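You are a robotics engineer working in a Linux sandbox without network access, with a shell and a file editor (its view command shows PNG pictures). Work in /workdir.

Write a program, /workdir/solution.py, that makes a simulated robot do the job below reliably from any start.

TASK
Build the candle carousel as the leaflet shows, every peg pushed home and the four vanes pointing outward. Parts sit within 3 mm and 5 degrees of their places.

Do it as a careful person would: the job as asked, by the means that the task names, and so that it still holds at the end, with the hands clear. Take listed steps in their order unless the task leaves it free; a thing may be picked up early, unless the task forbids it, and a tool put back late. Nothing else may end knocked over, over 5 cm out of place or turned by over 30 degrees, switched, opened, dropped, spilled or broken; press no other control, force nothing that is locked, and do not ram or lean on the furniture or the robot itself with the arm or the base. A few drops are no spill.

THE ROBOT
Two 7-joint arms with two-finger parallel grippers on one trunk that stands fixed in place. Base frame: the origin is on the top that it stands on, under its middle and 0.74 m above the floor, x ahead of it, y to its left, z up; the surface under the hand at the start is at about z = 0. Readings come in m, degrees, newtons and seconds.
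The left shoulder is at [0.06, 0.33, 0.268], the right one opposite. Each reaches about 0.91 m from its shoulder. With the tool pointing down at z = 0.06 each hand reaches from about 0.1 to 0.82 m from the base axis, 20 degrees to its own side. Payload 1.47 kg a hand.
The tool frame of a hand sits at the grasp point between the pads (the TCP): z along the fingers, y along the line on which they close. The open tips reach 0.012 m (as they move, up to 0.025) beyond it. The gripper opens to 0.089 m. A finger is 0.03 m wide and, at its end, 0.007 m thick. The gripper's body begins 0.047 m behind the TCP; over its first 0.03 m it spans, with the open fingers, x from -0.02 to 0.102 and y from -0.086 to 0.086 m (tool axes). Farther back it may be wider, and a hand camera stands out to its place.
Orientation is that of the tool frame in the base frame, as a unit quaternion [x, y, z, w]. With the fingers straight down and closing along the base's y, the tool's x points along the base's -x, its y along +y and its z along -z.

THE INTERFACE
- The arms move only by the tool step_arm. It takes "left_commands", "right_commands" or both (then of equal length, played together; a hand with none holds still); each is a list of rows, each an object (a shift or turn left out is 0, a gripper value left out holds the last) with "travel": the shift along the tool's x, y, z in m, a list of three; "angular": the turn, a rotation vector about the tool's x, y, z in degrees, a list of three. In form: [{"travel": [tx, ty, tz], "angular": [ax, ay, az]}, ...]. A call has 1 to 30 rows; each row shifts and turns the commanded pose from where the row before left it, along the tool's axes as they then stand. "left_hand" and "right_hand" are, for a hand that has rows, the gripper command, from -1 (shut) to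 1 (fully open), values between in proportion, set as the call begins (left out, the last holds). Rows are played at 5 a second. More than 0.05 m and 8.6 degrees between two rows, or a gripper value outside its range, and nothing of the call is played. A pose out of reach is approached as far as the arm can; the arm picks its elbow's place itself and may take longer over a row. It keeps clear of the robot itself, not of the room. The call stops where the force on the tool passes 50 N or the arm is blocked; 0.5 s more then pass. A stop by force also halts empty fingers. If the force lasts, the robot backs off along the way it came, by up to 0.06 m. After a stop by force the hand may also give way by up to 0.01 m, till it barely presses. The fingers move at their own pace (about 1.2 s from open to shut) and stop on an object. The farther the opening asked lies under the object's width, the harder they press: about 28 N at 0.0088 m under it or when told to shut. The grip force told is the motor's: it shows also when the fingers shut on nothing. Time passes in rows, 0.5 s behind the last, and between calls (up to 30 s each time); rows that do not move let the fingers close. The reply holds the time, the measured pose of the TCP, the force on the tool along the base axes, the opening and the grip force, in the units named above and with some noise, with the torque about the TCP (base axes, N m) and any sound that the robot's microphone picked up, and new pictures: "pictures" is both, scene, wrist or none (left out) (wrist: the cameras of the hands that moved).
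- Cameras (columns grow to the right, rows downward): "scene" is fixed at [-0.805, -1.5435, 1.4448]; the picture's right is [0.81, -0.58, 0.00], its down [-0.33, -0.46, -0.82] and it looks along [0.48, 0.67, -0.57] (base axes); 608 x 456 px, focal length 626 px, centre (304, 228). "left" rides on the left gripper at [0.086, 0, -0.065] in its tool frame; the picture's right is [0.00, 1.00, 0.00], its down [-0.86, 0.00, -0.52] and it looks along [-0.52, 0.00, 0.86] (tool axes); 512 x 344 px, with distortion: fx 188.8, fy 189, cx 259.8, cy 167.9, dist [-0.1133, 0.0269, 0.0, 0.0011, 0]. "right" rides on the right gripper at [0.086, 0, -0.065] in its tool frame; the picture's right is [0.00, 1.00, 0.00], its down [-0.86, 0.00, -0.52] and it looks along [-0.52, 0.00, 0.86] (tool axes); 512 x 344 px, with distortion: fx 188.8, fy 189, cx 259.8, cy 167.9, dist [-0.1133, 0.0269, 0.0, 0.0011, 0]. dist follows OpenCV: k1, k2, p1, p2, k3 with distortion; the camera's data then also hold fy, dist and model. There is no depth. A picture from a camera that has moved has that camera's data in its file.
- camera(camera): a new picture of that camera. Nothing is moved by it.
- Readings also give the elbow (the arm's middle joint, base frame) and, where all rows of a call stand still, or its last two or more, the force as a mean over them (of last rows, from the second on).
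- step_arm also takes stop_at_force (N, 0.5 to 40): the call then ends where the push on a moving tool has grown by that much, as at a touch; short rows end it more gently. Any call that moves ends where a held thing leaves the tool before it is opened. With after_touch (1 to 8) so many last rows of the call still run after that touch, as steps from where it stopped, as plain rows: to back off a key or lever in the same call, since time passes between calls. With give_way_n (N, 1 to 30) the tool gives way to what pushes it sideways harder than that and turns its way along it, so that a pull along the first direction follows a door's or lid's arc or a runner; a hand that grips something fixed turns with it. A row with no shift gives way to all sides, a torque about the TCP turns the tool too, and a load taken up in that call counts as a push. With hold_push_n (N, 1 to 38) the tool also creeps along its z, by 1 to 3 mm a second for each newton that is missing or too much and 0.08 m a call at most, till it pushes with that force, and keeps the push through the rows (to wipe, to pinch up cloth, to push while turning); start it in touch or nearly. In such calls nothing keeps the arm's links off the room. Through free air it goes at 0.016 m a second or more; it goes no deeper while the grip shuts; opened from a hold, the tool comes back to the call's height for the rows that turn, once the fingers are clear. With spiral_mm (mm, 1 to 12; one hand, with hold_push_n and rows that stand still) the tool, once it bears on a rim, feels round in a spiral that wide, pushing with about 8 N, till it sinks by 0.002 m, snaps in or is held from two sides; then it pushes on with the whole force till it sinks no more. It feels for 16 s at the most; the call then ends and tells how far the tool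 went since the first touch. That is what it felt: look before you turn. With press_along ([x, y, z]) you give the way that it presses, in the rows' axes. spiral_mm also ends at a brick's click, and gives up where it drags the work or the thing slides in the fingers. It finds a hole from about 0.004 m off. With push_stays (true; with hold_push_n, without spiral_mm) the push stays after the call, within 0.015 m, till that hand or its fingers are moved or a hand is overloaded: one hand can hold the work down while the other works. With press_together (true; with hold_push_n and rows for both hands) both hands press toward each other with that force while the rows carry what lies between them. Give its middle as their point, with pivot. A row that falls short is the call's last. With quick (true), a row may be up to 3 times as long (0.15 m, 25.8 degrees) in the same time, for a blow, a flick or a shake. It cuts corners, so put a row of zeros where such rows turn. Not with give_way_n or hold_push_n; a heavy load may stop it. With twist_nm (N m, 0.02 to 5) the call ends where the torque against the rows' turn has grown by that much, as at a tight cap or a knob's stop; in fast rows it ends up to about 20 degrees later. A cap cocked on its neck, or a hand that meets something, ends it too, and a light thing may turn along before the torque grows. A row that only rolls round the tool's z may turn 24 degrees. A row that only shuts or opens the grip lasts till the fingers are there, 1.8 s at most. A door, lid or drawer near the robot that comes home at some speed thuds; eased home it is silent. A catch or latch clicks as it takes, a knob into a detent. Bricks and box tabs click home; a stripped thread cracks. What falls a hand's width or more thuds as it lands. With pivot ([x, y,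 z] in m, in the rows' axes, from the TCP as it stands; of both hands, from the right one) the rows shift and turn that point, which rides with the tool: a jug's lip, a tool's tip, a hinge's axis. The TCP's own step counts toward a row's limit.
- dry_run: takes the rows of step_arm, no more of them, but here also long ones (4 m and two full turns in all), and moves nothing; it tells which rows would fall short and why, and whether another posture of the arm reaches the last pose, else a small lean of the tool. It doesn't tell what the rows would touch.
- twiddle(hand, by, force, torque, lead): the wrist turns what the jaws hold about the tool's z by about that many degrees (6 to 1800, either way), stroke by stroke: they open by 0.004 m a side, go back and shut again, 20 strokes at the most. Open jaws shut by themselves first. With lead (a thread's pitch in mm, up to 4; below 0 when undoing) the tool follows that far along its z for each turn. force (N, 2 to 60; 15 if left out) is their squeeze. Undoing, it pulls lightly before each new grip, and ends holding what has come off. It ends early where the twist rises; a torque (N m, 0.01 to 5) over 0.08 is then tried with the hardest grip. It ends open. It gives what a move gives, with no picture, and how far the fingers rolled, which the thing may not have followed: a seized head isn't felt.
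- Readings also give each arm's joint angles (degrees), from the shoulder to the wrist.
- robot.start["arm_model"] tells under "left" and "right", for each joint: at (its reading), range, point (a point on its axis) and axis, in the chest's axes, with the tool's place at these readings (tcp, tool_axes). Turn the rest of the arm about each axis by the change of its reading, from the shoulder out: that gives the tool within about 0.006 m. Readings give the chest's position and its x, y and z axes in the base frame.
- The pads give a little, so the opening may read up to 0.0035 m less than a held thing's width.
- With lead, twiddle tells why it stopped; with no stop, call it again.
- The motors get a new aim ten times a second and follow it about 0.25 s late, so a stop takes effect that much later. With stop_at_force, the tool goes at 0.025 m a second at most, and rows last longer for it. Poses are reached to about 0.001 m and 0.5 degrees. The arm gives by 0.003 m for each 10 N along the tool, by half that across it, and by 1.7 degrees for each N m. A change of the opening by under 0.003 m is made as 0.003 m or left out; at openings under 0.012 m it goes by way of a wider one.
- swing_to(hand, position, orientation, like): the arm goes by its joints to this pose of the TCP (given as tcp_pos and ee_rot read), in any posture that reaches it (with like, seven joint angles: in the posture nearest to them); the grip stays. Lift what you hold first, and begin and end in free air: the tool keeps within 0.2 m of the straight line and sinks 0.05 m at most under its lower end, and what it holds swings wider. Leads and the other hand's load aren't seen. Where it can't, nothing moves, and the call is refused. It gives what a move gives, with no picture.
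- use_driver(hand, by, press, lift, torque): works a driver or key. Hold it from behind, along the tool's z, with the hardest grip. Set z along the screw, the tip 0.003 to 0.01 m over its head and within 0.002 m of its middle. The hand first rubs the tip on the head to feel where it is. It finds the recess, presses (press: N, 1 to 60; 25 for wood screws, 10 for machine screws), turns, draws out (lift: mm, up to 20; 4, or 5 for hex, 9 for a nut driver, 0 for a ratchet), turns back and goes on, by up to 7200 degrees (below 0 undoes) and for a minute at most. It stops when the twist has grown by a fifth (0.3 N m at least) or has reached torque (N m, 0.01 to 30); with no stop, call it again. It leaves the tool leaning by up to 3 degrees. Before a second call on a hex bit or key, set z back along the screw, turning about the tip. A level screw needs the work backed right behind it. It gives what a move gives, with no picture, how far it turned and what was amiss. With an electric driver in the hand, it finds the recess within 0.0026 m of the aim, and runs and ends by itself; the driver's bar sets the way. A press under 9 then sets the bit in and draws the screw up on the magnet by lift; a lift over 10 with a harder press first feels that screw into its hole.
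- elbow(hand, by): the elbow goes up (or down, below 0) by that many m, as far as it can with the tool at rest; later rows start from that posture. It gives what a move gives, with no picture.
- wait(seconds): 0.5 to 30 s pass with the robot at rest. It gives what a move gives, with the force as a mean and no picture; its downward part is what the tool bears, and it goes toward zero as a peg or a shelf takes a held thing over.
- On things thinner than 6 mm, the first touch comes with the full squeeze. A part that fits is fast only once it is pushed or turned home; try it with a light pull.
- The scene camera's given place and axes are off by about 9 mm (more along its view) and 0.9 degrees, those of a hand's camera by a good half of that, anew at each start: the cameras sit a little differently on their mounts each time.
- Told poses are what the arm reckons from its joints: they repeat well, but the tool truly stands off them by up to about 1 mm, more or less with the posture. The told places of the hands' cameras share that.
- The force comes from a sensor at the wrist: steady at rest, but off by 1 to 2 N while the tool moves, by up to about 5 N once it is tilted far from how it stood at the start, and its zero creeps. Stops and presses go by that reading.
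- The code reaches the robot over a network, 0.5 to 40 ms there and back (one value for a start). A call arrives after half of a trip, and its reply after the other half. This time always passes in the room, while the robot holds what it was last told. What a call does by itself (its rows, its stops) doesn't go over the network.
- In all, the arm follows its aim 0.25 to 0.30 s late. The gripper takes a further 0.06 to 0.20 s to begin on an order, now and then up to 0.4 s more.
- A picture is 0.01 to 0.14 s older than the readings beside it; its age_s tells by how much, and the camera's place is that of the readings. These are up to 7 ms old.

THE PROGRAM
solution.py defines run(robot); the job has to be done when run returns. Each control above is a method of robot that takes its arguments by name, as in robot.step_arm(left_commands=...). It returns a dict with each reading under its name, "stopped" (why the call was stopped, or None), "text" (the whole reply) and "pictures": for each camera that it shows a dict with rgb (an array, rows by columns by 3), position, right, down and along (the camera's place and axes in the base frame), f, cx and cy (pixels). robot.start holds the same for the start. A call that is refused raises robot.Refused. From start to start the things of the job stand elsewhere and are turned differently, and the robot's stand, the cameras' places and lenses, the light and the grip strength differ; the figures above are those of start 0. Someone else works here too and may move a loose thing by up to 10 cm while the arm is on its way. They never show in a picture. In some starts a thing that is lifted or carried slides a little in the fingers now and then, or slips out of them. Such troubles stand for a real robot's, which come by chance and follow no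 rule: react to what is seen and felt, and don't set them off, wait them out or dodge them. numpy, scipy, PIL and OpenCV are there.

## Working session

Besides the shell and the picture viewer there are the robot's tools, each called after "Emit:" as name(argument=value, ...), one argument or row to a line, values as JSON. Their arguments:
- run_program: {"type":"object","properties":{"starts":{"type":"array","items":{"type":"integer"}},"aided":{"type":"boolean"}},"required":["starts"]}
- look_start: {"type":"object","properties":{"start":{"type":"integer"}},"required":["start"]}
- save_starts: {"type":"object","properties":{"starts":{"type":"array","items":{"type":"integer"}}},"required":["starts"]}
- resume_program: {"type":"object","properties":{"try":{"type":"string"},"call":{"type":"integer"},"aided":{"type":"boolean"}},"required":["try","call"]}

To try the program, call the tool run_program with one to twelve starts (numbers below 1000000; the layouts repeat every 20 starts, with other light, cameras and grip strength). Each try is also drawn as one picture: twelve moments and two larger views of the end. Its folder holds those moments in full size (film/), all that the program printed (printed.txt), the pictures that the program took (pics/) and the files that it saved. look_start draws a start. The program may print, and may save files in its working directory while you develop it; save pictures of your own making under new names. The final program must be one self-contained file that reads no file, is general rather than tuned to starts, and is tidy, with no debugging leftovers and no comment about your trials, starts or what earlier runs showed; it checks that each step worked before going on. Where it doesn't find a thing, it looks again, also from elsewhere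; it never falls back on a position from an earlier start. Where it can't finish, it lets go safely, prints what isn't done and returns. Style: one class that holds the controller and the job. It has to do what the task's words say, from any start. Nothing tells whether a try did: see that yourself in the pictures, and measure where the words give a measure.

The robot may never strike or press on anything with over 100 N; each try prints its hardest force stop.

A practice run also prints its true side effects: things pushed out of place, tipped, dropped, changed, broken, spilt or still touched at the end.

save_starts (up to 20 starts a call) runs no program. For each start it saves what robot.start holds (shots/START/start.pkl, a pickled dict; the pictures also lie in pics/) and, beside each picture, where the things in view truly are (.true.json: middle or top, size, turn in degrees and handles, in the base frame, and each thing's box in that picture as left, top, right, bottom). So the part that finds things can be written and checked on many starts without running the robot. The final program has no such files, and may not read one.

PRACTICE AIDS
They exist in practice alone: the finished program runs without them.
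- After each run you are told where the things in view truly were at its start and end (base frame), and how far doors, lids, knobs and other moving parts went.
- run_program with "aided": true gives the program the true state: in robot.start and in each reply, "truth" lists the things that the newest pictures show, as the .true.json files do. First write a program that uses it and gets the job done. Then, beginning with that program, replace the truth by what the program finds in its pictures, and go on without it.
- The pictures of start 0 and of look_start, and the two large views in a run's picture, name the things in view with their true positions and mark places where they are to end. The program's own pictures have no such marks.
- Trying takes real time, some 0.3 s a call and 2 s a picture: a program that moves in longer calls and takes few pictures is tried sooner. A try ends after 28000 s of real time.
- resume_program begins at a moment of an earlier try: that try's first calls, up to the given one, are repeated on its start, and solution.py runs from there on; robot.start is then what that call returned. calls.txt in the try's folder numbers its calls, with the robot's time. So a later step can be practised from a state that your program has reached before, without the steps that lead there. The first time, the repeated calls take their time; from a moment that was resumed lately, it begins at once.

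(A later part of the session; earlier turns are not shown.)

```bash
cd /workdir && ls && wc -l src/*.py && cat src/a_head.py src/b_model.py src/c_parts.py
```

```text
build.py
dev
pics
runs
shots
solution.py
src
src_021
src_023
src_028
start0
tab.py
  100 src/a_head.py
  179 src/b_model.py
  207 src/c_parts.py
  245 src/d_see.py
  158 src/e_find.py
  125 src/f_plan.py
  863 src/g_job.py
 1877 total
"""Builds the candle carousel with the two hand cameras and the wrist force sensors.

Every part is a small model of convex solids.  A model is found in the pictures by colour and
then fitted to their edges; the same fit calibrates the cameras and measures how a part sits
in the fingers.  Lengths are in millimetres, angles in degrees, poses are 4 x 4 matrices.
"""
import contextlib
import functools
import heapq
import itertools
from types import SimpleNamespace as Record

import cv2
import numpy as np
from scipy import ndimage
from scipy.spatial import ConvexHull
from scipy.spatial.transform import Rotation


# ------------------------------------------------------------------ poses

X, Y, Z = np.eye(3)


def shift(x=0.0, y=0.0, z=0.0):
    pose = np.eye(4)
    pose[:3, 3] = x, y, z
    return pose


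def turn(axis, degrees):
    """Rotation about 'x', 'y', 'z' or about a unit vector."""
    if isinstance(axis, str):
        axis = np.eye(3)["xyz".index(axis)]
    pose = np.eye(4)
    pose[:3, :3] = cv2.Rodrigues(np.radians(degrees) * np.asarray(axis, float))[0]
    return pose


def turns(axis, *angles):
    return [turn(axis, angle) for angle in angles]


def from_twist(twist):
    """Pose from a shift and a rotation vector."""
    pose = turn(twist[3:], 1.0)
    pose[:3, 3] = twist[:3]
    return pose


def to_twist(pose):
    return np.r_[pose[:3, 3], Rotation.from_matrix(pose[:3, :3]).as_rotvec(degrees=True)]


def inverse(pose):
    result = np.eye(4)
    result[:3, :3] = pose[:3, :3].T
    result[:3, 3] = -pose[:3, :3].T @ pose[:3, 3]
    return result


def rigid(pose):
    """The nearest pose whose axes are square to each other."""
    left, _, right = np.linalg.svd(pose[:3, :3])
    result = shift(*pose[:3, 3])
    result[:3, :3] = left @ right
    return result


def apart(a, b):
    """Distance and angle between two poses."""
    return np.linalg.norm(to_twist(inverse(a) @ b).reshape(2, 3), axis=1)


def carry(pose, points):
    return np.asarray(points, float) @ pose[:3, :3].T + pose[:3, 3]


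def unit(vectors):
    return vectors / np.maximum(np.linalg.norm(vectors, axis=-1, keepdims=True), 1e-9)


def heading(vector):
    return np.degrees(np.arctan2(vector[1], vector[0]))


def wrap(angle, period=360.0):
    return (angle + period / 2) % period - period / 2


def footprint(pose):
    """A pose's place and heading on the table."""
    return shift(*pose[:2, 3]) @ turn("z", heading(pose[:3, 0]))


def lean(pose):
    """Angle between a pose's z axis and the vertical."""
    return np.degrees(np.arccos(np.clip(pose[2, 2], -1, 1)))


# ------------------------------------------------------------------ models

UNKNOWN, TABLE, FELT, WOOD, BROWN, GREEN, RED, BRASS, WAX, HOLE, STEEL, HAND = range(12)
SPACING = 1.5


def turned(profile, stuff, at=(0, 0)):
    """Cones about an upright axis through the (radius, height) pairs of a profile."""
    return [Record(cone=(*at, z0, z1, r0, r1), stuff=stuff)
            for (r0, z0), (r1, z1) in zip(profile, profile[1:]) if z1 > z0]


def disc(radius, low, high, stuff, at=(0, 0)):
    return turned([(radius, low), (radius, high)], stuff, at)


def block(xs, ys, zs, stuff):
    return [Record(corners=np.array(list(itertools.product(xs, ys, zs)), float), stuff=stuff)]


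def round_hole(radius, z, at=(0, 0)):
    return disc(radius, z - 0.03, z + 0.03, HOLE, at)


def square_hole(half, z, at):
    return block((at[0] - half, at[0] + half), (at[1] - half, at[1] + half), (z - 0.03, z + 0.03), HOLE)


def faces_and_edges(corners):
    hull = ConvexHull(corners)
    edges = {tuple(sorted(np.delete(face, k)))
             for i, face in enumerate(hull.simplices) for k, j in enumerate(hull.neighbors[i])
             if hull.equations[i, :3] @ hull.equations[j, :3] < 0.9999}
    return np.unique(hull.equations.round(6), axis=0), sorted(edges)


def model(*groups):
    """Joins solids into a model with samples along all lines that can show as edges."""
    solids = [solid for group in groups for solid in group]
    cones = [solid for solid in solids if hasattr(solid, "cone")]
    flats = [solid for solid in solids if hasattr(solid, "corners")]
    points, tangents, flanks, planes, balls, rims = [], [], [], [], [], set()

    def stations(length):
        count = max(1, round(length / SPACING))
        return (np.arange(count) + 0.5) / count

    for solid in cones:
        x, y, z0, z1, r0, r1 = solid.cone
        balls.append([x, y, (z0 + z1) / 2, np.hypot(max(r0, r1), (z1 - z0) / 2)])
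        thin = int(z1 - z0 < 0.1)
        for radius, z in ((r0, z0), (r1, z1))[thin:]:
            if radius > 1 and (x, y, radius, z) not in rims:
                rims.add((x, y, radius, z))
                angle = 2 * np.pi * stations(2 * np.pi * radius)
                cos, sin = np.cos(angle), np.sin(angle)
                points.append(np.c_[x + radius * cos, y + radius * sin, z + 0 * cos])
                tangents.append(np.c_[-sin, cos, 0 * cos])
        if not thin:
            flanks += [(x, y, z0 + s * (z1 - z0), r0 + s * (r1 - r0), (r1 - r0) / (z1 - z0))
                       for s in stations(z1 - z0)]
    for solid in flats:
        faces, edges = faces_and_edges(solid.corners)
        planes.append(faces)
        middle = solid.corners.mean(0)
        balls.append([*middle, np.linalg.norm(solid.corners - middle, axis=1).max()])
        for a, b in (solid.corners[list(edge)] for edge in edges):
            if np.linalg.norm(b - a) > 1:
                along = stations(np.linalg.norm(b - a))[:, None]
                points.append(a + along * (b - a))
                tangents.append(unit(b - a) + 0 * along)
    points = np.vstack(points)
    middle = (points.min(0) + points.max(0)) / 2
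    return Record(cones=[solid.cone for solid in cones], planes=planes, balls=np.array(balls),
                  stuff=[solid.stuff for solid in cones + flats], points=points,
                  tangents=np.vstack(tangents), flanks=np.array(flanks).reshape(-1, 5), middle=middle,
                  half=points.max(0) - middle, radius=np.linalg.norm(points - middle, axis=1).max() + 2)


def hit_cone(cone, eye, rays):
    """Depths at which rays enter a cone, and the normals there."""
    x, y, z0, z1, r0, r1 = cone
    slope = (r1 - r0) / (z1 - z0)
    ex, ey, radius = eye[0] - x, eye[1] - y, r0 + slope * (eye[2] - z0)
    a = rays[:, 0] ** 2 + rays[:, 1] ** 2 - (slope * rays[:, 2]) ** 2
    b = ex * rays[:, 0] + ey * rays[:, 1] - slope * radius * rays[:, 2]
    with np.errstate(all="ignore"):
        side = (-b - np.sqrt(b * b - a * (ex * ex + ey * ey - radius * radius))) / a
        height = eye[2] + side * rays[:, 2]
        side = np.where((height >= z0) & (height <= z1) & (side > 0), side, np.inf)
        down = rays[:, 2] < 0
        cap = (np.where(down, z1, z0) - eye[2]) / rays[:, 2]
        on_cap = np.hypot(ex + cap * rays[:, 0], ey + cap * rays[:, 1]) <= np.where(down, r1, r0)
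        cap = np.where(on_cap & (cap > 0), cap, np.inf)
    depth = np.minimum(side, cap)
    reach = np.where(np.isfinite(depth), depth, 0)[:, None]
    normal = unit(np.c_[unit([ex, ey] + reach * rays[:, :2]), np.full(len(rays), -slope)])
    normal[cap < side] = np.outer(np.where(down, 1, -1), [0, 0, 1])[cap < side]
    return depth, normal


def hit_planes(planes, eye, rays):
    """Depths at which rays enter a convex solid with flat faces, and the normals there."""
    rate = rays @ planes[:, :3].T
    rate[np.abs(rate) < 1e-12] = 1e-12
    depth = -(planes[:, :3] @ eye + planes[:, 3]) / rate
    entry = np.where(rate < 0, depth, -np.inf)
    near, far = entry.max(1), np.where(rate > 0, depth, np.inf).min(1)
    return np.where((near <= far) & (near > 0), near, np.inf), planes[entry.argmax(1), :3]


def cast(placed, rays):
    """What rays from a camera meet first; placed holds (model, pose in the camera's frame)."""
    hit = Record(depth=np.full(len(rays), np.inf), owner=np.full(len(rays), -1),
                 stuff=np.full(len(rays), UNKNOWN), normal=np.zeros((len(rays), 3)))

    def through(ball, radius, directions):
        return np.flatnonzero(directions @ ball > np.sqrt(ball @ ball - radius ** 2)
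                              if ball @ ball > radius ** 2 else np.ones(len(directions), bool))

    for owner, (shape, pose) in enumerate(placed):
        close = through(carry(pose, shape.middle), shape.radius, rays)
        if not len(close):
            continue
        eye, local = inverse(pose)[:3, 3], rays[close] @ pose[:3, :3]
        for k, solid in enumerate(shape.cones + shape.planes):
            some = through(shape.balls[k, :3] - eye, shape.balls[k, 3], local)
            if len(some):
                depth, normal = (hit_cone if k < len(shape.cones) else hit_planes)(solid, eye, local[some])
                first = depth < hit.depth[close[some]]
                index = close[some[first]]
                hit.depth[index], hit.owner[index], hit.stuff[index] = depth[first], owner, shape.stuff[k]
                hit.normal[index] = normal[first] @ pose[:3, :3].T
    return hit


def outline(shape, eye):
    """Edge samples of a model with the outlines that its cones show to an eye."""
    x, y, z, radius, slope = shape.flanks.T
    away = np.hypot(eye[0] - x, eye[1] - y)
    cos = (radius + slope * (eye[2] - z)) / np.maximum(away, 1e-6)
    seen = np.abs(cos) < 1
    points, tangents = [shape.points], [shape.tangents]
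    for side in (-1, 1):
        angle = np.arctan2(eye[1] - y, eye[0] - x) + side * np.arccos(np.clip(cos, -1, 1))
        points.append(np.c_[x + radius * np.cos(angle), y + radius * np.sin(angle), z][seen])
        tangents.append(unit(np.c_[slope * np.cos(angle), slope * np.sin(angle), 1 + 0 * z])[seen])
    return np.vstack(points), np.vstack(tangents)


def clearance(shape, pose, points, limit=30.0):
    """Distances, up to a limit, from points to a model; below zero inside it.  Holes count as filled."""
    local = carry(inverse(pose), points)
    result = np.full(len(local), limit)
    close = np.flatnonzero((np.abs(local - shape.middle) < shape.half + limit).all(1))
    if len(close):
        local = local[close]
        gaps = [result[close]] + [(local @ faces[:, :3].T + faces[:, 3]).max(1) for faces in shape.planes]
        if shape.cones:
            x, y, z0, z1, r0, r1 = np.array(shape.cones).T[..., None]
            z = local[:, 2]
            aside = np.hypot(local[:, 0] - x, local[:, 1] - y) - r0 - (r1 - r0) * np.clip((z - z0) / (z1 - z0), 0, 1)
            beyond = np.maximum(z0 - z, z - z1)
            gaps.append(np.where((aside > 0) & (beyond > 0), np.hypot(aside, beyond), np.maximum(aside, beyond)).min(0))
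        result[close] = np.min(gaps, axis=0)
    return result


def skin(shape, eyes, count):
    """Points of a model's surface as seen from several eyes, with their normals and stuffs."""
    random, found = np.random.default_rng(0), []
    for eye in eyes:
        aims = random.uniform(shape.points.min(0), shape.points.max(0), (4 * count, 3))
        rays = unit(aims - eye)
        hit = cast([(shape, shift(*-eye))], rays)
        met = hit.owner == 0
        found.append(np.c_[eye + hit.depth[met, None] * rays[met], hit.normal[met], hit.stuff[met]])
    found = random.permutation(np.vstack(found))[:count]
    return found[:, :3], found[:, 3:6], found[:, 6].astype(int)
# ------------------------------------------------------------------ the kit

SOCKETS = [(-50, 0), (50, 0)]
CUPS = [(x, y) for x in (-43.8, 43.8) for y in (-52.1, 52.1)]
VANE_RACK = [(-75 + 60 * k, -185.1) for k in range(4)]
CANDLE_RACK = [(-60, 140 + 45 * k) for k in range(4)]
PILLAR_RACK = [(25, 215), (25, 270)]
SPINDLE_RACK = (30, 140)
FELT_LEVEL = 12.0

BOARD = model(
    block((-150, 150), (-330, 330), (0, 11.95), WOOD), block((-142.5, 142.5), (-322.5, 322.5), (11.9, 12), FELT),
    block((-95.2, 125.3), (-209.2, -171.2), (12, 27.5), WOOD), *[square_hole(3.5, 27.5, at) for at in VANE_RACK],
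    block((-75.1, -45.1), (120.2, 295.3), (12, 24), WOOD), *[round_hole(7.3, 24, at) for at in CANDLE_RACK],
    block((10, 40), (195.3, 290.3), (12, 27), WOOD), *[round_hole(4.3, 27, at) for at in PILLAR_RACK],
    disc(20, 12, 27.2, WOOD, SPINDLE_RACK), round_hole(2.8, 27.2, SPINDLE_RACK))
BASE = model(
    turned([(86, 2.5), (86, 10), (82, 16.1)], BROWN), disc(9, 16.1, 28, BRASS), round_hole(2.7, 28),
    *[disc(12, 16.1, 31, GREEN, at) + round_hole(4.1, 31, at) for at in SOCKETS],
    *[turned([(14.2, 16.1), (14.2, 19.7), (10.1, 19.7), (10.1, 30.6)], BRASS, at) + round_hole(7.1, 30.6, at)
      for at in CUPS])
SPINDLE = model(
    turned([(1.2, 0), (2, 1.5), (2, 16)], STEEL), disc(28.8, 16, 21, WOOD),
    turned([(3.9, 21), (3.9, 154.8), (2.3, 154.8), (2.3, 178.5), (1.2, 180)], BRASS),
    *[turned([(8.1, 26), (0.6, 60.3)], GREEN, carry(turn("z", angle), (19, 0, 0))[:2]) for angle in (30, 150, 270)])
PILLAR_HALF = [(2.8, 0), (3.9, 1.5), (3.9, 14), (8, 14), (8, 25.3), (5.6, 29.5), (7.7, 33), (5.8, 37), (7.5, 55)]
PILLAR = model(turned(PILLAR_HALF + [(7.9, 69)] + [(r, 138 - z) for r, z in PILLAR_HALF[::-1]], WOOD))
YOKE = model(block((-64, 64), (-12, 12), (0, 16), GREEN),
             *[round_hole(4.2, z, (x, 0)) for x in (-50, 0, 50) for z in (0, 16)])
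CANDLE = model(turned([(6.0, 0), (7.08, 1.1), (7.08, 66.8), (1.0, 75)], WAX))
HUB = model(disc(28.7, 0, 20, RED), round_hole(2.4, 0), round_hole(2.4, 20),
            *[square_hole(3.5, 20, at) for at in ((18, 0), (0, 18), (-18, 0), (0, -18))])
BLADE_HALF = [(29, 7.85), (79.5, 22.4), (85.0, 20.7), (89.4, 9.6), (91.4, 0)]
BLADE_FRAME = shift(z=5.7) @ turn("x", 27)
BLADE = carry(BLADE_FRAME, [(x, side * y, z) for x, y in BLADE_HALF for side in (-1, 1) for z in (-0.7, 0.7)])
VANE = model(block((-5.9, 29), (-5.9, 5.9), (0, 11.3), WOOD), block((-3.4, 3.4), (-3.4, 3.4), (-14, 0), WOOD),
             [Record(corners=np.unique(BLADE, axis=0), stuff=WOOD)])


# ------------------------------------------------------------------ the robot and its surroundings

DOWN = np.diag([-1.0, 1.0, -1.0, 1.0])
MOUNT = shift(86, 0, -65) @ turn("y", -31.13) @ turn("z", 90)
MOUNT_SPREAD = (5, 5, 12, 0.7, 0.7, 0.7)
ARM_SPREAD = (0.5, 0.5, 0.5, 0.1, 0.1, 0.1)
WIDE_OPEN = 89.0

# Boxes round a finger (from its tip) and round the rest of the hand, each with the pitch of its test points.
FINGER_BOXES = [((-15.5, 15.5), (0, 8), (-18, 0), 3), ((-15.5, 15.5), (0, 14), (-48, -18), 5),
                ((-19, 19), (3, 25), (-62, -36), 8), ((-19, 19), (15, 42), (-80, -46), 8)]
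BODY_BOXES = [((-25, 25), (-52, 52), (-64, -47), 9), ((-38, 38), (-54, 54), (-150, -64), 13),
              ((70, 104), (-15, 15), (-90, -47), 9), ((35, 95), (-15, 15), (-125, -75), 15),
              ((-55, -35), (-18, 18), (-120, -85), 15), ((-48, 48), (-48, 48), (-290, -150), 24)]
FINGER = model(*[block(*box[:3], HAND) for box in FINGER_BOXES])
BODY = model(*[block(*box[:3], HAND) for box in BODY_BOXES])
PALM = model(block((-38, 38), (-60, 60), (-120, -47), HAND))


def leaning(xs, ys, low, top, slope):
    """A block whose top is shifted along x."""
    return [Record(stuff=UNKNOWN, corners=np.array(
        [(x + slope * (z - low), y, z) for x, y, z in itertools.product(xs, ys, (low, top))], float))]


# The table, the mast and the arms' feet; and, in the board's frame, the room left for what stands behind it.
STAND = model(block((-150, 900), (-700, 700), (-40, 0), UNKNOWN), disc(55, 0, 75, UNKNOWN),
              block((-120, 75), (-32, 32), (70, 118), UNKNOWN), leaning((-25, 25), (-25, 25), 110, 800, -0.24),
              disc(66, 0, 300, UNKNOWN, (60, 330)), disc(66, 0, 300, UNKNOWN, (60, -330)))
BEYOND = model(leaning((155, 400), (-450, 80), 0, 275, 0.36), leaning((180, 400), (80, 400), 0, 110, 0.36))


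def finger_reach(opening):
    """How far the fingertips stand beyond the TCP."""
    return 25.0 - 13.0 * (max(opening, 0) / WIDE_OPEN) ** 2.3


def finger_poses(opening):
    tip = shift(0, opening / 2, finger_reach(opening))
    return [tip, turn("z", 180) @ tip]


def hand_solids(opening, body=PALM):
    return [(FINGER, pose) for pose in finger_poses(opening)] + [(body, np.eye(4))]


def shell(boxes):
    """Grids of points on the faces of boxes."""
    points = []
    for *sides, pitch in boxes:
        grid = np.array(list(itertools.product(
            *[np.linspace(a, b, int(np.ceil((b - a) / pitch)) + 1) for a, b in sides])))
        points.append(grid[(grid[..., None] == np.array(sides)).any((1, 2))])
    return np.vstack(points)


TIP_POINTS, LINK_POINTS = shell(FINGER_BOXES[:2]), shell(FINGER_BOXES[2:])
# The wrist joint stands out from the hand's axis, to whichever side the arm chooses.
WRIST_POINTS = [carry(turn("z", angle), (radius, 0, z)) for angle in range(0, 360, 15)
                for radius, z in ((72, -200), (100, -207), (122, -247), (100, -287))]
BODY_POINTS = np.vstack([shell(BODY_BOXES), WRIST_POINTS])


@functools.lru_cache
def hand_points(opening):
    """Test points on the fingertips, and on the rest of the hand."""
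    poses = finger_poses(opening)
    return (np.vstack([carry(pose, TIP_POINTS) for pose in poses]),
            np.vstack([carry(pose, LINK_POINTS) for pose in poses] + [BODY_POINTS]))


@functools.lru_cache
def hand_corners(opening):
    points = np.vstack(hand_points(opening))
    return points[ConvexHull(points).vertices]


# ------------------------------------------------------------------ kinds of part

def about(height, poses):
    """Turns about a point on the z axis."""
    return [shift(z=height) @ pose @ shift(z=-height) for pose in poses]


def resting(shape, attitude):
    """A model in an attitude with its middle over the origin and its foot on z = 0."""
    x, y, _ = carry(attitude, shape.middle)
    return shift(-x, -y, -carry(attitude, shape.points)[:, 2].min()) @ attitude


def grips(site, closing, width, cost=0.0, depths=(4,), final=(1, -1), handovers=1, skews=(0,)):
    """Grasps of a site from all sides.  The site lies a depth up the pads, at their middle or near a corner.

    A grasp from above with the hand one of the final ways round can set the part into its seat;
    the other grasps are some handovers away from that.  Fingers that come askew right the part as they close.
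    """
    closing, found = np.asarray(closing, float), []
    first = unit(np.cross(closing, np.cross(X if abs(closing[2]) > 0.99 else -Z, closing)))
    places = [(depth, 0) for depth in depths] + [(depths[-1], -10), (depths[-1], 10)]
    for angle, flip, (rank, (depth, aside)), skew in itertools.product(
            range(0, 360, 15), (1, -1), enumerate(places), skews):
        frame, back = shift(*site), shift(-aside, 0, depth - finger_reach(width))
        along = carry(turn(closing, angle), first)
        frame[:3, :3] = np.c_[np.cross(flip * closing, along), flip * closing, along]
        found.append(Record(pose=frame @ turn("x", skew) @ back, hold=frame @ back, skew=skew, width=width,
                            site=np.array(site), cost=cost + 1.5 * min(rank, 2) + 0.7 * abs(skew),
                            handovers=0 if flip in final and along[2] < -0.2 else handovers))
    return found


def make_kind(name, shape, stuff, attitudes, twins=(), count=1, grasps=(), seats=(), racks=(), folds=1,
              reversible=False, entry=14, hover=12, aside=0, play=(0.3, 0.3, 0.3, 1, 1, 1), cell=3, yaw_step=15,
              levels=(0, 6, 12, 20, 28), spread=(8, 8, 5, 10, 10, 15), centre=None):
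    """What is known of a kind of part.

    attitudes: how it can lie; twins: turns that leave it looking much the same; folds, reversible: its symmetry;
    entry: how far over its seat it begins to engage; hover, aside: where the camera sees it and its seat;
    play: how it can move when seated; centre: of its mass; the rest steers the search for it.
    """
    rests = [resting(shape, attitude) for attitude in attitudes]
    ceiling = min(max(carry(rest, shape.points)[:, 2].max() for rest in rests) + levels[-1] + 2 * cell, 150)
    symmetries = [spin @ flip for spin in turns("z", *np.arange(folds) * 360 / folds)
                  for flip in about(shape.middle[2], turns("x", 0, 180))[:1 + reversible]]
    return Record(name=name, model=shape, stuff=stuff, rests=rests, twins=list(twins),
                  count=count, grasps=grasps, seats=seats, racks=racks, folds=folds, reversible=reversible,
                  symmetries=np.array(symmetries), entry=entry, hover=hover, aside=aside, play=play, cell=cell,
                  yaw_step=yaw_step, levels=levels, spread=spread, ceiling=ceiling, centre=centre or shape.middle,
                  near=np.array(spread) * (0.5, 0.5, 0.16, 0.2, 0.2, 0.33))


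ROUND = 24
KINDS = {kind.name: kind for kind in (
    make_kind("board", BOARD, FELT, turns("y", 0), cell=6, yaw_step=3, levels=(0,),
              spread=(20, 20, 0.01, 0.01, 0.01, 5)),
    make_kind("base", BASE, BROWN, turns("y", 0), turns("z", -8, 8), cell=4, yaw_step=5, levels=(14.5,),
              spread=(20, 20, 1, 0.5, 0.5, 10)),
    make_kind("spindle", SPINDLE, GREEN, turns("y", 0, 99.6), turns("z", 30, 60, 90), folds=ROUND, entry=12,
              grasps=grips((0, 0, 143), Y, 7.8, depths=(9, 4)) + grips((0, 0, 95), Y, 7.8, 3, depths=(9, 4)),
              seats=[shift(z=16)], racks=[shift(*SPINDLE_RACK, FELT_LEVEL) @ turn("z", -90)],
              play=(0.4, 0.4, 0.3, 4, 4, 20)),
    make_kind("pillar", PILLAR, WOOD, turns("y", 0, 78, 90), count=2, folds=ROUND, reversible=True, yaw_step=10,
              grasps=grips((0, 0, 108), Y, 16, depths=(15, 4)) + grips((0, 0, 69), Y, 16, 4),
              seats=[shift(*at, 17) for at in SOCKETS], racks=[shift(*at, FELT_LEVEL + 1) for at in PILLAR_RACK]),
    make_kind("yoke", YOKE, GREEN, turns("y", 0, 12, 90) + turns("x", 90), about(8, turns("x", 45, 90)), folds=2,
              reversible=True, yaw_step=10, entry=55, aside=30, seats=[shift(z=141)],
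              grasps=grips((0, 0, 8), Y, 24) + grips((44, 0, 8), Y, 24, final=()) + grips((44, 0, 8), Z, 16, final=())),
    make_kind("candle", CANDLE, WAX, turns("y", 0, 75, 90, 105), about(37.5, turns("x", 180)),
              count=4, folds=ROUND, entry=15,
              grasps=grips((0, 0, 56), Y, 14, depths=(8, 4)) + grips((0, 0, 14), Y, 14, final=()),
              seats=[shift(*at, 16) for at in CUPS], racks=[shift(*at, FELT_LEVEL) for at in CANDLE_RACK]),
    make_kind("hub", HUB, RED, turns("y", 0, 90), about(10, turns("z", 15, 30, 45, 60, 75) + turns("x", 180)),
              folds=4, entry=25, hover=38, seats=[shift(z=171) @ turn("z", 45)], play=(4, 4, 0.5, 1, 1, 10),
              grasps=[grasp for spin in turns("z", 0, 22.5, 45, 67.5)
                      for grasp in grips((0, 0, 10), spin[:3, 1], 57, depths=(5,))
                      + grips(17 * spin[:3, 0] + 10 * Z, Z, 20, depths=(8,), final=())]),
    make_kind("vane", VANE, WOOD,
              [pitch @ roll for pitch in turns("y", -12, 0, 12) for roll in turns("x", *range(0, 360, 30))],
              about(5.7, [end @ roll for end in (np.eye(4), shift(x=85.6) @ turn("z", 180))
                          for roll in turns("x", *range(0, 360, 30))][1:]),
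              centre=(28, 0, 5), count=4, entry=14, spread=(8, 8, 5, 20, 20, 15), play=(0.4, 0.4, 0.6, 3, 3, 3),
              seats=[spin @ shift(18, 0, 20) for spin in turns("z", 0, 90, 180, 270)],
              racks=[shift(*at, 28.7) @ turn("z", -90) @ turn("y", 4) for at in VANE_RACK],
              grasps=grips((10, 0, 5.6), Y, 12, depths=(3.5, 1), final=(1,), handovers=2, skews=(0, -14, 14))
              + grips((20, 0, 5.6), Z, 11.2, depths=(3, 0), final=(), handovers=2)
              + grips(carry(BLADE_FRAME, (70.5, -11, 0)), BLADE_FRAME[:3, 2], 1.6, final=())
              + grips(carry(BLADE_FRAME, (70.5, 11, 0)), BLADE_FRAME[:3, 2], 1.6, final=())
              + grips((0, 0, -8), X, 6.6, 2, final=()) + grips((0, 0, -8), Y, 6.6, 2, final=())))}
ORDER = ("spindle", "pillar", "yoke", "candle", "hub", "vane")
```

```bash
cd /workdir && cat src/d_see.py src/e_find.py
```

```text
# ------------------------------------------------------------------ pictures

# Tint, warmth and lightness from log RGB, and their mean and spread for each stuff.
SHADE = np.array([[1.0, -1.5, 0.5], [0.045, 1.045, -0.955], [1 / 3, 1 / 3, 1 / 3]])
COLOURS = {TABLE: ((0.00, -0.01, -0.33), (0.02, 0.03, 0.22)), FELT: ((-0.10, -0.17, -1.0), (0.025, 0.035, 0.22)),
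           WOOD: ((0.03, 0.18, -0.68), (0.03, 0.06, 0.3)), BROWN: ((0.27, 0.10, -1.2), (0.05, 0.1, 0.25)),
           GREEN: ((-0.58, 0.17, -1.3), (0.15, 0.08, 0.35)), RED: ((0.78, -0.10, -1.1), (0.18, 0.07, 0.35)),
           BRASS: ((-0.03, 0.60, -1.3), (0.12, 0.22, 0.45)), WAX: ((-0.015, 0.05, -0.48), (0.02, 0.025, 0.25)),
           HAND: ((0.0, -0.2, -1.9), (0.07, 0.1, 0.3))}


def likeness(shades, widen=1.0):
    """For each shade, how likely it is to belong to each stuff."""
    odds = np.zeros((HAND + 1, len(shades)), np.float32)
    for stuff, (mean, spread) in COLOURS.items():
        distance = (shades - np.float32(mean)) ** 2 @ np.float32(spread) ** -2 / widen ** 2
        odds[stuff] = (1 + distance / 12) ** -8 / np.prod(spread) / widen ** 3
    odds /= odds.sum(0) + 3.0
    odds[[UNKNOWN, HOLE, STEEL, HAND]] = 1
    return odds


def shades_of(colours):
    return np.float32(np.log(colours + 0.06) @ SHADE.T)


def make_view(rgb, lens, tool, camera, opening):
    """A picture in linear light, with the likeness of every pixel.

    The colour cast is taken from the felt and the table.
    Paint may be whitened by glare, and what lies in the shadow between the fingers may be lighter than it looks.
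    """
    image = np.float32(rgb) / 255
    colours = cv2.GaussianBlur(image, (0, 0), 0.7).reshape(-1, 3)
    some, tinge = shades_of(colours[::37]), np.zeros(3, np.float32)
    for widen in (3, 3, 2, 2, 1.5, 1.5, 1, 1):
        odds = likeness(some - tinge, widen)
        tinge = sum(odds[k] @ (some - np.float32(COLOURS[k][0])) for k in (FELT, TABLE)) \
            / (odds[[FELT, TABLE]].sum() + 20)
    odds = likeness(shades_of(colours) - tinge)
    balanced = (colours + 0.06) / np.exp(np.linalg.solve(SHADE, tinge * (1, 1, 0))) - 0.06
    bright = np.flatnonzero(balanced.min(1) > 0.2)
    for share in (0.55, 0.8, 0.93):
        bare = likeness(shades_of(balanced[bright] - share * balanced[bright].min(1, keepdims=True)), 1.3)
        for paint in (RED, GREEN):
            odds[paint, bright] = np.maximum(odds[paint, bright], bare[paint])
    if opening < 65:
        rays = pixel_rays(lens, image.shape[:2]).reshape(-1, 3) @ camera.mount[:3, :3].T
        _, y, z = (camera.mount[:3, 3] - rays * camera.mount[0, 3] / np.minimum(rays[:, :1], -1e-3)).T
        shadow = np.flatnonzero((np.abs(y) < opening / 2 + 3) & (z < finger_reach(opening) + 6))
        for gain in (1.7, 3, 5):
            odds[:, shadow] = np.maximum(odds[:, shadow], likeness(shades_of(gain * colours[shadow]) - tinge))
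    return Record(image=image ** 2.2, looks=np.uint8(255 * odds).reshape(-1, *image.shape[:2]), lens=lens, tool=tool,
                  slack=np.eye(4), camera=camera, opening=opening)


def colour_at(view, stuff, pixels):
    height, width = view.image.shape[:2]
    column, row = (np.clip(pixels[..., k] + 0.5, 0, size - 1).astype(int) for k, size in enumerate((width, height)))
    return view.looks[stuff, row, column] / np.float32(255)


def project(view, points):
    """Pixels of points in the camera's frame; far outside the picture for those out of view."""
    fx, fy, cx, cy, k1, k2, p1, p2, k3 = view.lens
    depth = np.maximum(points[..., 2], 1e-3)
    a, b = np.clip(points[..., 0] / depth, -4, 4), np.clip(points[..., 1] / depth, -4, 4)
    r = a * a + b * b
    gain = 1 + r * (k1 + r * (k2 + r * k3))
    pixels = np.stack([fx * (a * gain + 2 * p1 * a * b + p2 * (r + 2 * a * a)) + cx,
                       fy * (b * gain + p1 * (r + 2 * b * b) + 2 * p2 * a * b) + cy], -1)
    pixels[points[..., 2] < 5] = -1e4
    return pixels


@functools.lru_cache
def pixel_rays(lens, size):
    fx, fy, cx, cy, *bend = lens
    grid = np.float32(np.mgrid[:size[0], :size[1]][::-1].reshape(2, -1).T)
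    flat = cv2.undistortPoints(grid[:, None], np.array([[fx, 0, cx], [0, fy, cy], [0, 0, 1]]), np.array(bend))[:, 0]
    return unit(np.c_[flat, np.ones(len(flat))]).reshape(*size, 3)


def within(view, pixels, border=2):
    height, width = view.image.shape[:2]
    return ((pixels > border) & (pixels < [width - 1 - border, height - 1 - border])).all(-1)


def sample(image, pixels, how=cv2.INTER_LINEAR):
    """Values of an image at an array of pixels."""
    flat = pixels.reshape(-1, 2).astype(np.float32)
    padded = np.resize(flat, (len(flat) // 1024 + 1, 1024, 2))
    values = cv2.remap(image, padded, None, how, borderMode=cv2.BORDER_REPLICATE)
    return values.reshape(-1, *image.shape[2:])[:len(flat)].reshape(*pixels.shape[:-1], *image.shape[2:])


def camera_pose(view):
    return view.tool @ view.slack @ view.camera.mount


def in_camera(view, thing):
    """Pose of a thing in a view's camera frame; a held thing's pose is kept in the tool's frame."""
    return inverse(view.camera.mount if thing.held else camera_pose(view)) @ thing.pose


def staged(view, things):
    return [(thing.model, in_camera(view, thing)) for thing in things] + \
           [(shape, inverse(view.camera.mount) @ pose) for shape, pose in hand_solids(view.opening)]


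def visible_edges(view, things, owner, most=900):
    """Edge samples of things[owner] that a view shows, with the stuff on their two sides."""
    placed = staged(view, things)
    shape, pose = placed[owner]
    local, tangents = outline(shape, inverse(pose)[:3, 3])
    points, tangents = carry(pose, local), tangents @ pose[:3, :3].T
    pixels = project(view, points)
    pitch = np.linalg.norm(project(view, points + SPACING * tangents) - pixels, axis=1)
    keep = np.flatnonzero(within(view, pixels, 4) & (pitch > 0.2))
    keep = keep[cast(placed, unit(points[keep])).depth > np.linalg.norm(points[keep], axis=1) - 0.5]
    points, tangents = points[keep], tangents[keep]
    reach = np.linalg.norm(points, axis=1)
    across = unit(np.cross(tangents, points)) * (points[:, 2:] ** 2 / reach[:, None] / view.lens[0])
    a, b, wide_a, wide_b = (cast(placed, unit(points + k * across)) for k in (-0.4, 0.4, -2.0, 2.0))
    step = np.abs(np.minimum(a.depth, 1e4) - np.minimum(b.depth, 1e4)) > 6
    crease = (a.normal * b.normal).sum(1) < 0.6
    good = ((a.owner == owner) | (b.owner == owner)) & ((a.stuff != b.stuff) | step | crease)
    for side in (wide_a, wide_b):
        good &= (side.stuff != HAND) | (side.depth > reach + 3)
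    good &= (a.stuff == wide_a.stuff) & (b.stuff == wide_b.stuff)
    weight = np.minimum(pitch[keep] / 2, 1) * np.where(a.stuff != b.stuff, 1, np.where(step, 0.4, 0.2))
    good = np.flatnonzero(good)
    stride = len(good) // most + 1
    good = good[::stride]
    return Record(points=local[keep[good]], tangents=tangents[good] @ pose[:3, :3],
                  across=across[good] @ pose[:3, :3], weight=np.minimum(weight[good] * stride, 1),
                  sides=np.c_[a.stuff, b.stuff][good], own=np.c_[a.owner, b.owner][good] == owner)


def edge_frames(view, pose, edges):
    """Pixels and picture normals of edge samples at a pose."""
    points = carry(pose, edges.points)
    pixels = project(view, points)
    along = unit(project(view, points + 0.1 * edges.tangents @ pose[:3, :3].T) - pixels)
    normals = np.c_[-along[:, 1], along[:, 0]]
    across = project(view, points + edges.across @ pose[:3, :3].T) - pixels
    return pixels, normals * np.sign((normals * across).sum(1))[:, None]


def find_edges(view, pixels, normals, edges, reach):
    """Offset along each normal to the best step between the expected colours, and its quality."""
    offsets = np.arange(-np.ceil(reach) - 2, np.ceil(reach) + 2.1, 0.5)
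    line = pixels[:, None] + offsets[:, None] * normals[:, None]
    along = np.c_[-normals[:, 1], normals[:, 0]][:, None]
    profile = sum(sample(view.image, line + k * along, cv2.INTER_CUBIC) for k in (-0.8, 0, 0.8)) / 3
    change = profile[:, 4:-2] - profile[:, 2:-4]
    grey = change.mean(2)
    strength = np.sqrt(grey ** 2 + 4 * ((change - grey[..., None]) ** 2).mean(2))
    before, here, after = strength[:, :-2], strength[:, 1:-1], strength[:, 2:]
    offsets = offsets[4:-4]
    contrast = here / (profile[:, 4:-4].mean(2).clip(0) + 0.018)
    quality = ((here >= before) & (here > after)) * contrast ** 2 / (contrast ** 2 + 0.12 ** 2)
    first, second = (colour_at(view, edges.sides[:, k, None], line) for k in (0, 1))
    doubt = np.where(edges.own, 0.85, 0.4)
    match = (1 - doubt[:, :1] * (1 - first[:, :-8])) * (1 - doubt[:, 1:] * (1 - second[:, 8:]))
    swapped = np.maximum(first[:, 8:] - first[:, :-8], 0) + np.maximum(second[:, :-8] - second[:, 8:], 0)
    quality *= np.sqrt(match) * np.maximum(1 - swapped, 0.05)
    rank = quality * contrast ** 0.3 * np.exp(-(offsets / reach) ** 2)
    best = np.arange(len(pixels)), rank.argmax(1)
    bend = np.minimum(before[best] - 2 * here[best] + after[best], -1e-9)
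    return offsets[best[1]] + 0.25 * np.clip((before[best] - after[best]) / bend, -1, 1), quality[best]


def make_thing(kind, pose, held=False):
    return Record(kind=kind, model=kind.model, pose=pose, held=held, home=False)


def place_on(parent, places):
    """Puts things at their places in a parent's frame."""
    for thing, place in places:
        thing.pose = parent.pose @ place


def free(thing, spread, pivot=None, prior=None, riders=(), axes=np.eye(4)):
    """Lets a fit move a thing, and its riders with it, by about spread along and about the outer axes."""
    prior = thing.pose if prior is None else prior
    pivot = carry(prior, thing.model.middle) if pivot is None else pivot
    return Record(holder=thing, key="pose", prior=prior, spread=spread, frame=inverse(prior) @ shift(*pivot) @ axes,
                  riders=riders)


def free_mount(camera):
    return Record(holder=camera, key="mount", prior=camera.told_mount, spread=MOUNT_SPREAD, frame=np.eye(4), riders=())


def free_view(view):
    return Record(holder=view, key="slack", prior=np.eye(4), spread=ARM_SPREAD, frame=np.eye(4), riders=())


def fit(views, things, slots, reaches=(4, 2.5, 1.5)):
    """Moves what the slots set free till the things' edges lie on those of the pictures.

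    Each free thing gets a score: the share of its visible edges that was found.
    """
    column = {id(mover): k for k, slot in enumerate(slots) for mover in (slot.holder, *slot.riders)}
    stiffness = np.concatenate([np.asarray(slot.spread, float) ** -2 for slot in slots])
    owners = [k for k, thing in enumerate(things) if id(thing) in column]
    for reach in reaches:
        pairs = [(view, things[k], visible_edges(view, things, k)) for view in views for k in owners]
        pairs = [pair for pair in pairs if len(pair[2].points) > 3]
        for _ in range(2):
            marks = []
            for view, thing, edges in pairs:
                pixels, normals = edge_frames(view, in_camera(view, thing), edges)
                offset, quality = find_edges(view, pixels, normals, edges, reach)
                marks.append((pixels + offset[:, None] * normals, normals, quality))
            for softness in (reach / 2, reach / 3):
                hessian = np.diag(stiffness)
                pull = -stiffness * np.concatenate([to_twist(
                    inverse(slot.prior @ slot.frame) @ getattr(slot.holder, slot.key) @ slot.frame) for slot in slots])
                tally = {id(things[k]): np.zeros(2) for k in owners}
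                for (view, thing, edges), (targets, normals, quality) in zip(pairs, marks):
                    slot = slots[column[id(thing)]]
                    points = carry(in_camera(view, thing), edges.points)
                    pixels = project(view, points + 0.01 * np.eye(4, 3, -1)[:, None])
                    error = ((targets - pixels[0]) * normals).sum(1)
                    slope = ((pixels[1:] - pixels[0]) * normals).sum(2).T / 0.01
                    frames = [(thing, in_camera(view, slot.holder) @ slot.frame, 1), (view.camera, np.eye(4), -1)]
                    frames += [] if thing.held else [(view, inverse(view.camera.mount), -1)]
                    frames = [frame for frame in frames if id(frame[0]) in column]
                    jacobian = np.hstack([sign * np.c_[slope @ frame[:3, :3], np.radians(
                        np.cross(points - frame[:3, 3], slope) @ frame[:3, :3])] for _, frame, sign in frames])
                    index = np.concatenate([6 * column[id(frame[0])] + np.arange(6) for frame in frames])
                    weight = edges.weight * quality / (1 + (error / softness) ** 2) ** 2
                    hessian[np.ix_(index, index)] += jacobian.T @ (jacobian * weight[:, None])
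                    pull[index] += jacobian.T @ (weight * error)
                    tally[id(thing)] += edges.weight @ (quality / (1 + (error / 0.9) ** 4)), edges.weight.sum()
                for slot, twist in zip(slots, np.linalg.solve(hessian, pull).reshape(-1, 6)):
                    frame = getattr(slot.holder, slot.key) @ slot.frame
                    for mover in (slot.holder, *slot.riders):
                        setattr(mover, slot.key,
                                rigid(frame @ from_twist(twist) @ inverse(frame) @ getattr(mover, slot.key)))
    for k in owners:
        found, things[k].shown = tally[id(things[k])]
        things[k].score = found / max(things[k].shown, 10)


# ------------------------------------------------------------------ searching

def gather(views, known, stuffs, low, high, cell):
    """For a grid of places, how well the views agree that each stuff is there (from -1 to 1).

    A view has no say where a known thing hides the place or shows the same stuff behind it.
    """
    grid = np.stack(np.meshgrid(*[np.arange(a, b, cell, np.float32) for a, b in zip(low, high)], indexing="ij"), -1)
    sights = []
    for view in views:
        rays = pixel_rays(view.lens, view.image.shape[:2])[::2, ::2]
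        hit = cast(staged(view, known), rays.reshape(-1, 3))
        depth = ndimage.minimum_filter(hit.depth.reshape(rays.shape[:2]), 3)
        alike = [ndimage.maximum_filter(hit.stuff.reshape(rays.shape[:2]) == stuff, 3) for stuff in stuffs]
        sights.append((view, np.float32(inverse(camera_pose(view))), depth, alike))

    def poll(places):
        votes, voters = np.zeros((2, len(stuffs), len(places)), np.float32)
        for view, pose, depth, alike in sights:
            points = places @ pose[:3, :3].T + pose[:3, 3]
            pixels = project(view, points)
            seen = np.flatnonzero(within(view, pixels))
            column, row = (pixels[seen] / 2 + 0.5).astype(int).T
            distance = np.linalg.norm(points[seen], axis=1)
            say = (distance < depth[row, column] + 4) * np.minimum(250 / distance, 1.5)
            for k, stuff in enumerate(stuffs):
                vote = 2 * colour_at(view, stuff, pixels[seen]) - 1
                weight = say * ~(alike[k][row, column] & (vote > -0.6))
                votes[k, seen] += weight * vote
                voters[k, seen] += weight
        return votes / (voters + 0.7)

    return np.stack([poll(slab.reshape(-1, 3)) for slab in grid], 1).reshape(-1, *grid.shape[:3])


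def probes(kind, rest):
    """Points on a resting part and just outside it, with their stuffs and signed weights."""
    shape = kind.model
    eyes = carry(inverse(rest), [carry(turn("z", 60 * k), (shape.radius + 150, 0, 400)) for k in range(6)])
    points, normals, stuffs = skin(shape, eyes, int(40 + shape.radius))
    outer = points + 5 * normals
    clear = clearance(shape, np.eye(4), outer) > 4
    return (carry(rest, np.vstack([points - normals, outer[clear]])), np.r_[stuffs, stuffs[clear]],
            np.float32([1 / len(points)] * len(points) + [-0.5 / clear.sum()] * clear.sum()))


def guesses(views, known, kind, centre, span):
    """Rough poses of a kind of part near a place, in a list for each promising spot, the best first."""
    cell, margin = kind.cell, kind.model.radius + 3 * kind.cell
    stuffs = sorted(set(kind.model.stuff) - {STEEL})
    low = np.r_[np.asarray(centre[:2]) - span - margin, 0]
    high = np.r_[np.asarray(centre[:2]) + span + margin, kind.ceiling]
    evidence = np.pad(gather(views, known, stuffs, low, high, cell), ((0, 0), (0, 0), (0, 0), (0, 1)))
    promise = ndimage.uniform_filter(evidence[stuffs.index(kind.stuff)].max(2).clip(0) ** 2, int(0.4 * margin / cell))
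    border = int(margin / cell)
    seeds = 2 * np.argwhere(promise[border:-border:2, border:-border:2] > 0.04) + border
    seeds = seeds[np.argsort(-promise[tuple(seeds.T)])[:600]]
    if not len(seeds):
        return []
    strides = np.array(evidence.strides) // evidence.itemsize
    yaws, levels = np.arange(0, 360, kind.yaw_step), np.array(kind.levels)
    scores = np.zeros((len(kind.rests), len(yaws), len(seeds), len(levels)))
    for rest, table in zip(kind.rests, scores):
        points, stuff, weight = probes(kind, rest)
        layer = np.searchsorted(stuffs, stuff).clip(0, len(stuffs) - 1) * strides[0]
        up = np.rint((points[:, 2] + levels[:, None]) / cell).astype(int).clip(0, evidence.shape[3] - 1)
        for k, yaw in enumerate(yaws):
            across = np.rint(carry(turn("z", yaw), points)[:, :2] / cell).astype(int) @ strides[1:3]
            table[k] = evidence.ravel()[(seeds @ strides[1:3])[:, None, None] + (layer + across + up)] @ weight
    spots, least = [], max(0.55 * scores.max(), 0.05)
    while scores.max() > least and len(spots) < 5:
        near = np.flatnonzero(
            np.linalg.norm(seeds - seeds[scores.max((0, 1, 3)).argmax()], axis=1) * cell < 0.5 * margin)
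        local, poses = scores[:, :, near], []
        while local.max() > least and len(poses) < 60:
            rest, yaw, seed, level = np.unravel_index(local.argmax(), local.shape)
            poses.append(shift(*(low[:2] + cell * seeds[near[seed]]), levels[level])
                         @ turn("z", yaws[yaw]) @ kind.rests[rest])
            local[rest, np.abs(wrap(yaws - yaws[yaw])) < 100] = 0
        scores[:, :, near] = 0
        spots.append(poses)
    return spots


def weigh(views, known, thing):
    """Notes how well a thing's colours match, and gives the pixels that it explains, less those it contradicts."""
    gain = right = total = 0
    for view in views:
        pixels = project(view, carry(in_camera(view, thing), thing.model.points))
        pixels = pixels[within(view, pixels)].astype(int)
        if len(pixels):
            (left, top), (last, bottom) = pixels.min(0), pixels.max(0)
            step = 1 + int(np.sqrt((last - left) * (bottom - top)) / 110)
            window = np.s_[top:bottom + 2:step, left:last + 2:step]
            rays = pixel_rays(view.lens, view.image.shape[:2])[window]
            size, rays = rays.shape[:2], rays.reshape(-1, 3)
            own = cast([(thing.model, in_camera(view, thing))], rays)
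            covered = np.flatnonzero(own.owner == 0)
            behind = cast(staged(view, known), rays[covered])
            shows = own.depth[covered] < behind.depth
            stuff = own.stuff[covered][shows]
            match = view.looks[(slice(None), *window)].reshape(HAND + 1, -1)[stuff, covered[shows]] / 255
            gain += ((2 * match - 1) * (behind.stuff[shows] != stuff)).sum() * step ** 2
            inner = ndimage.binary_erosion((own.owner == 0).reshape(size)).ravel()[covered[shows]] + 0.15
            right, total = right + match @ inner, total + inner.sum()
    thing.colour = right / max(total, 15)
    return gain


def best_views(views, known, thing, count):
    """The views that show most of a thing."""
    shown = [visible_edges(view, [thing] + known, 0).weight.sum() for view in views]
    return [views[k] for k in np.argsort(shown)[::-1][:count] if shown[k] > 5]


def unrest(known, thing):
    """How far a thing is from lying still: the gap that it would tip or fall through, or its depth in the ground."""
    points = carry(thing.pose, thing.model.points)
    gaps = np.min([points[:, 2]] + [clearance(other.model, other.pose, points) for other in known], 0)
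    sides = (points - carry(thing.pose, thing.kind.centre)) @ np.array(turns("z", *range(0, 360, 30)))[:, 0, :3].T > -2
    plugged_in = gaps.min() < -3
    tipping = 0 if plugged_in else np.where(sides, gaps[:, None], 30).min(0).max()
    return max(tipping, np.minimum(-gaps, FELT_LEVEL - points[:, 2]).max())


def try_pose(views, known, kind, pose, reaches=(6, 4, 2.5, 1.5), spread=None, pivot=None, prior=None):
    thing = make_thing(kind, pose)
    fit(views, known + [thing], [free(thing, kind.spread if spread is None else spread, pivot, prior)], reaches)
    doubt = 0.04 * max(unrest(known, thing) - 2.5, 0)
    thing.merit = (2 * thing.score - 1 - doubt) * thing.shown + weigh(views, known, thing) / 4
    return thing


def convincing(thing):
    return bool(thing) and thing.score > 0.42 and thing.colour > 0.55 and thing.shown > (5 if thing.held else 12)


def likeliest(things):
    return max(things, key=lambda thing: thing.merit)


def among_twins(views, known, thing):
    """The best of a fitted thing and the poses in which it would look much the same."""
    return likeliest([try_pose(views, known, thing.kind, thing.pose @ twin, (4, 2.5, 1.5))
                      for twin in [np.eye(4)] + thing.kind.twins])


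def search(views, known, kind, centre, span):
    """Matches for one more part of a kind near a place, the best first."""
    finds = []
    for poses in guesses(views, known, kind, centre, span):
        some = best_views(views, known, make_thing(kind, poses[0]), 4)
        poses.sort(key=lambda pose: -weigh(some, known, make_thing(kind, pose)))
        finds.append(likeliest(try_pose(some, known, kind, pose) for pose in poses[:6]))
    for find in sorted(finds, key=lambda find: -find.score * find.colour):
        yield among_twins(best_views(views, known, find, 4), known, find)
```

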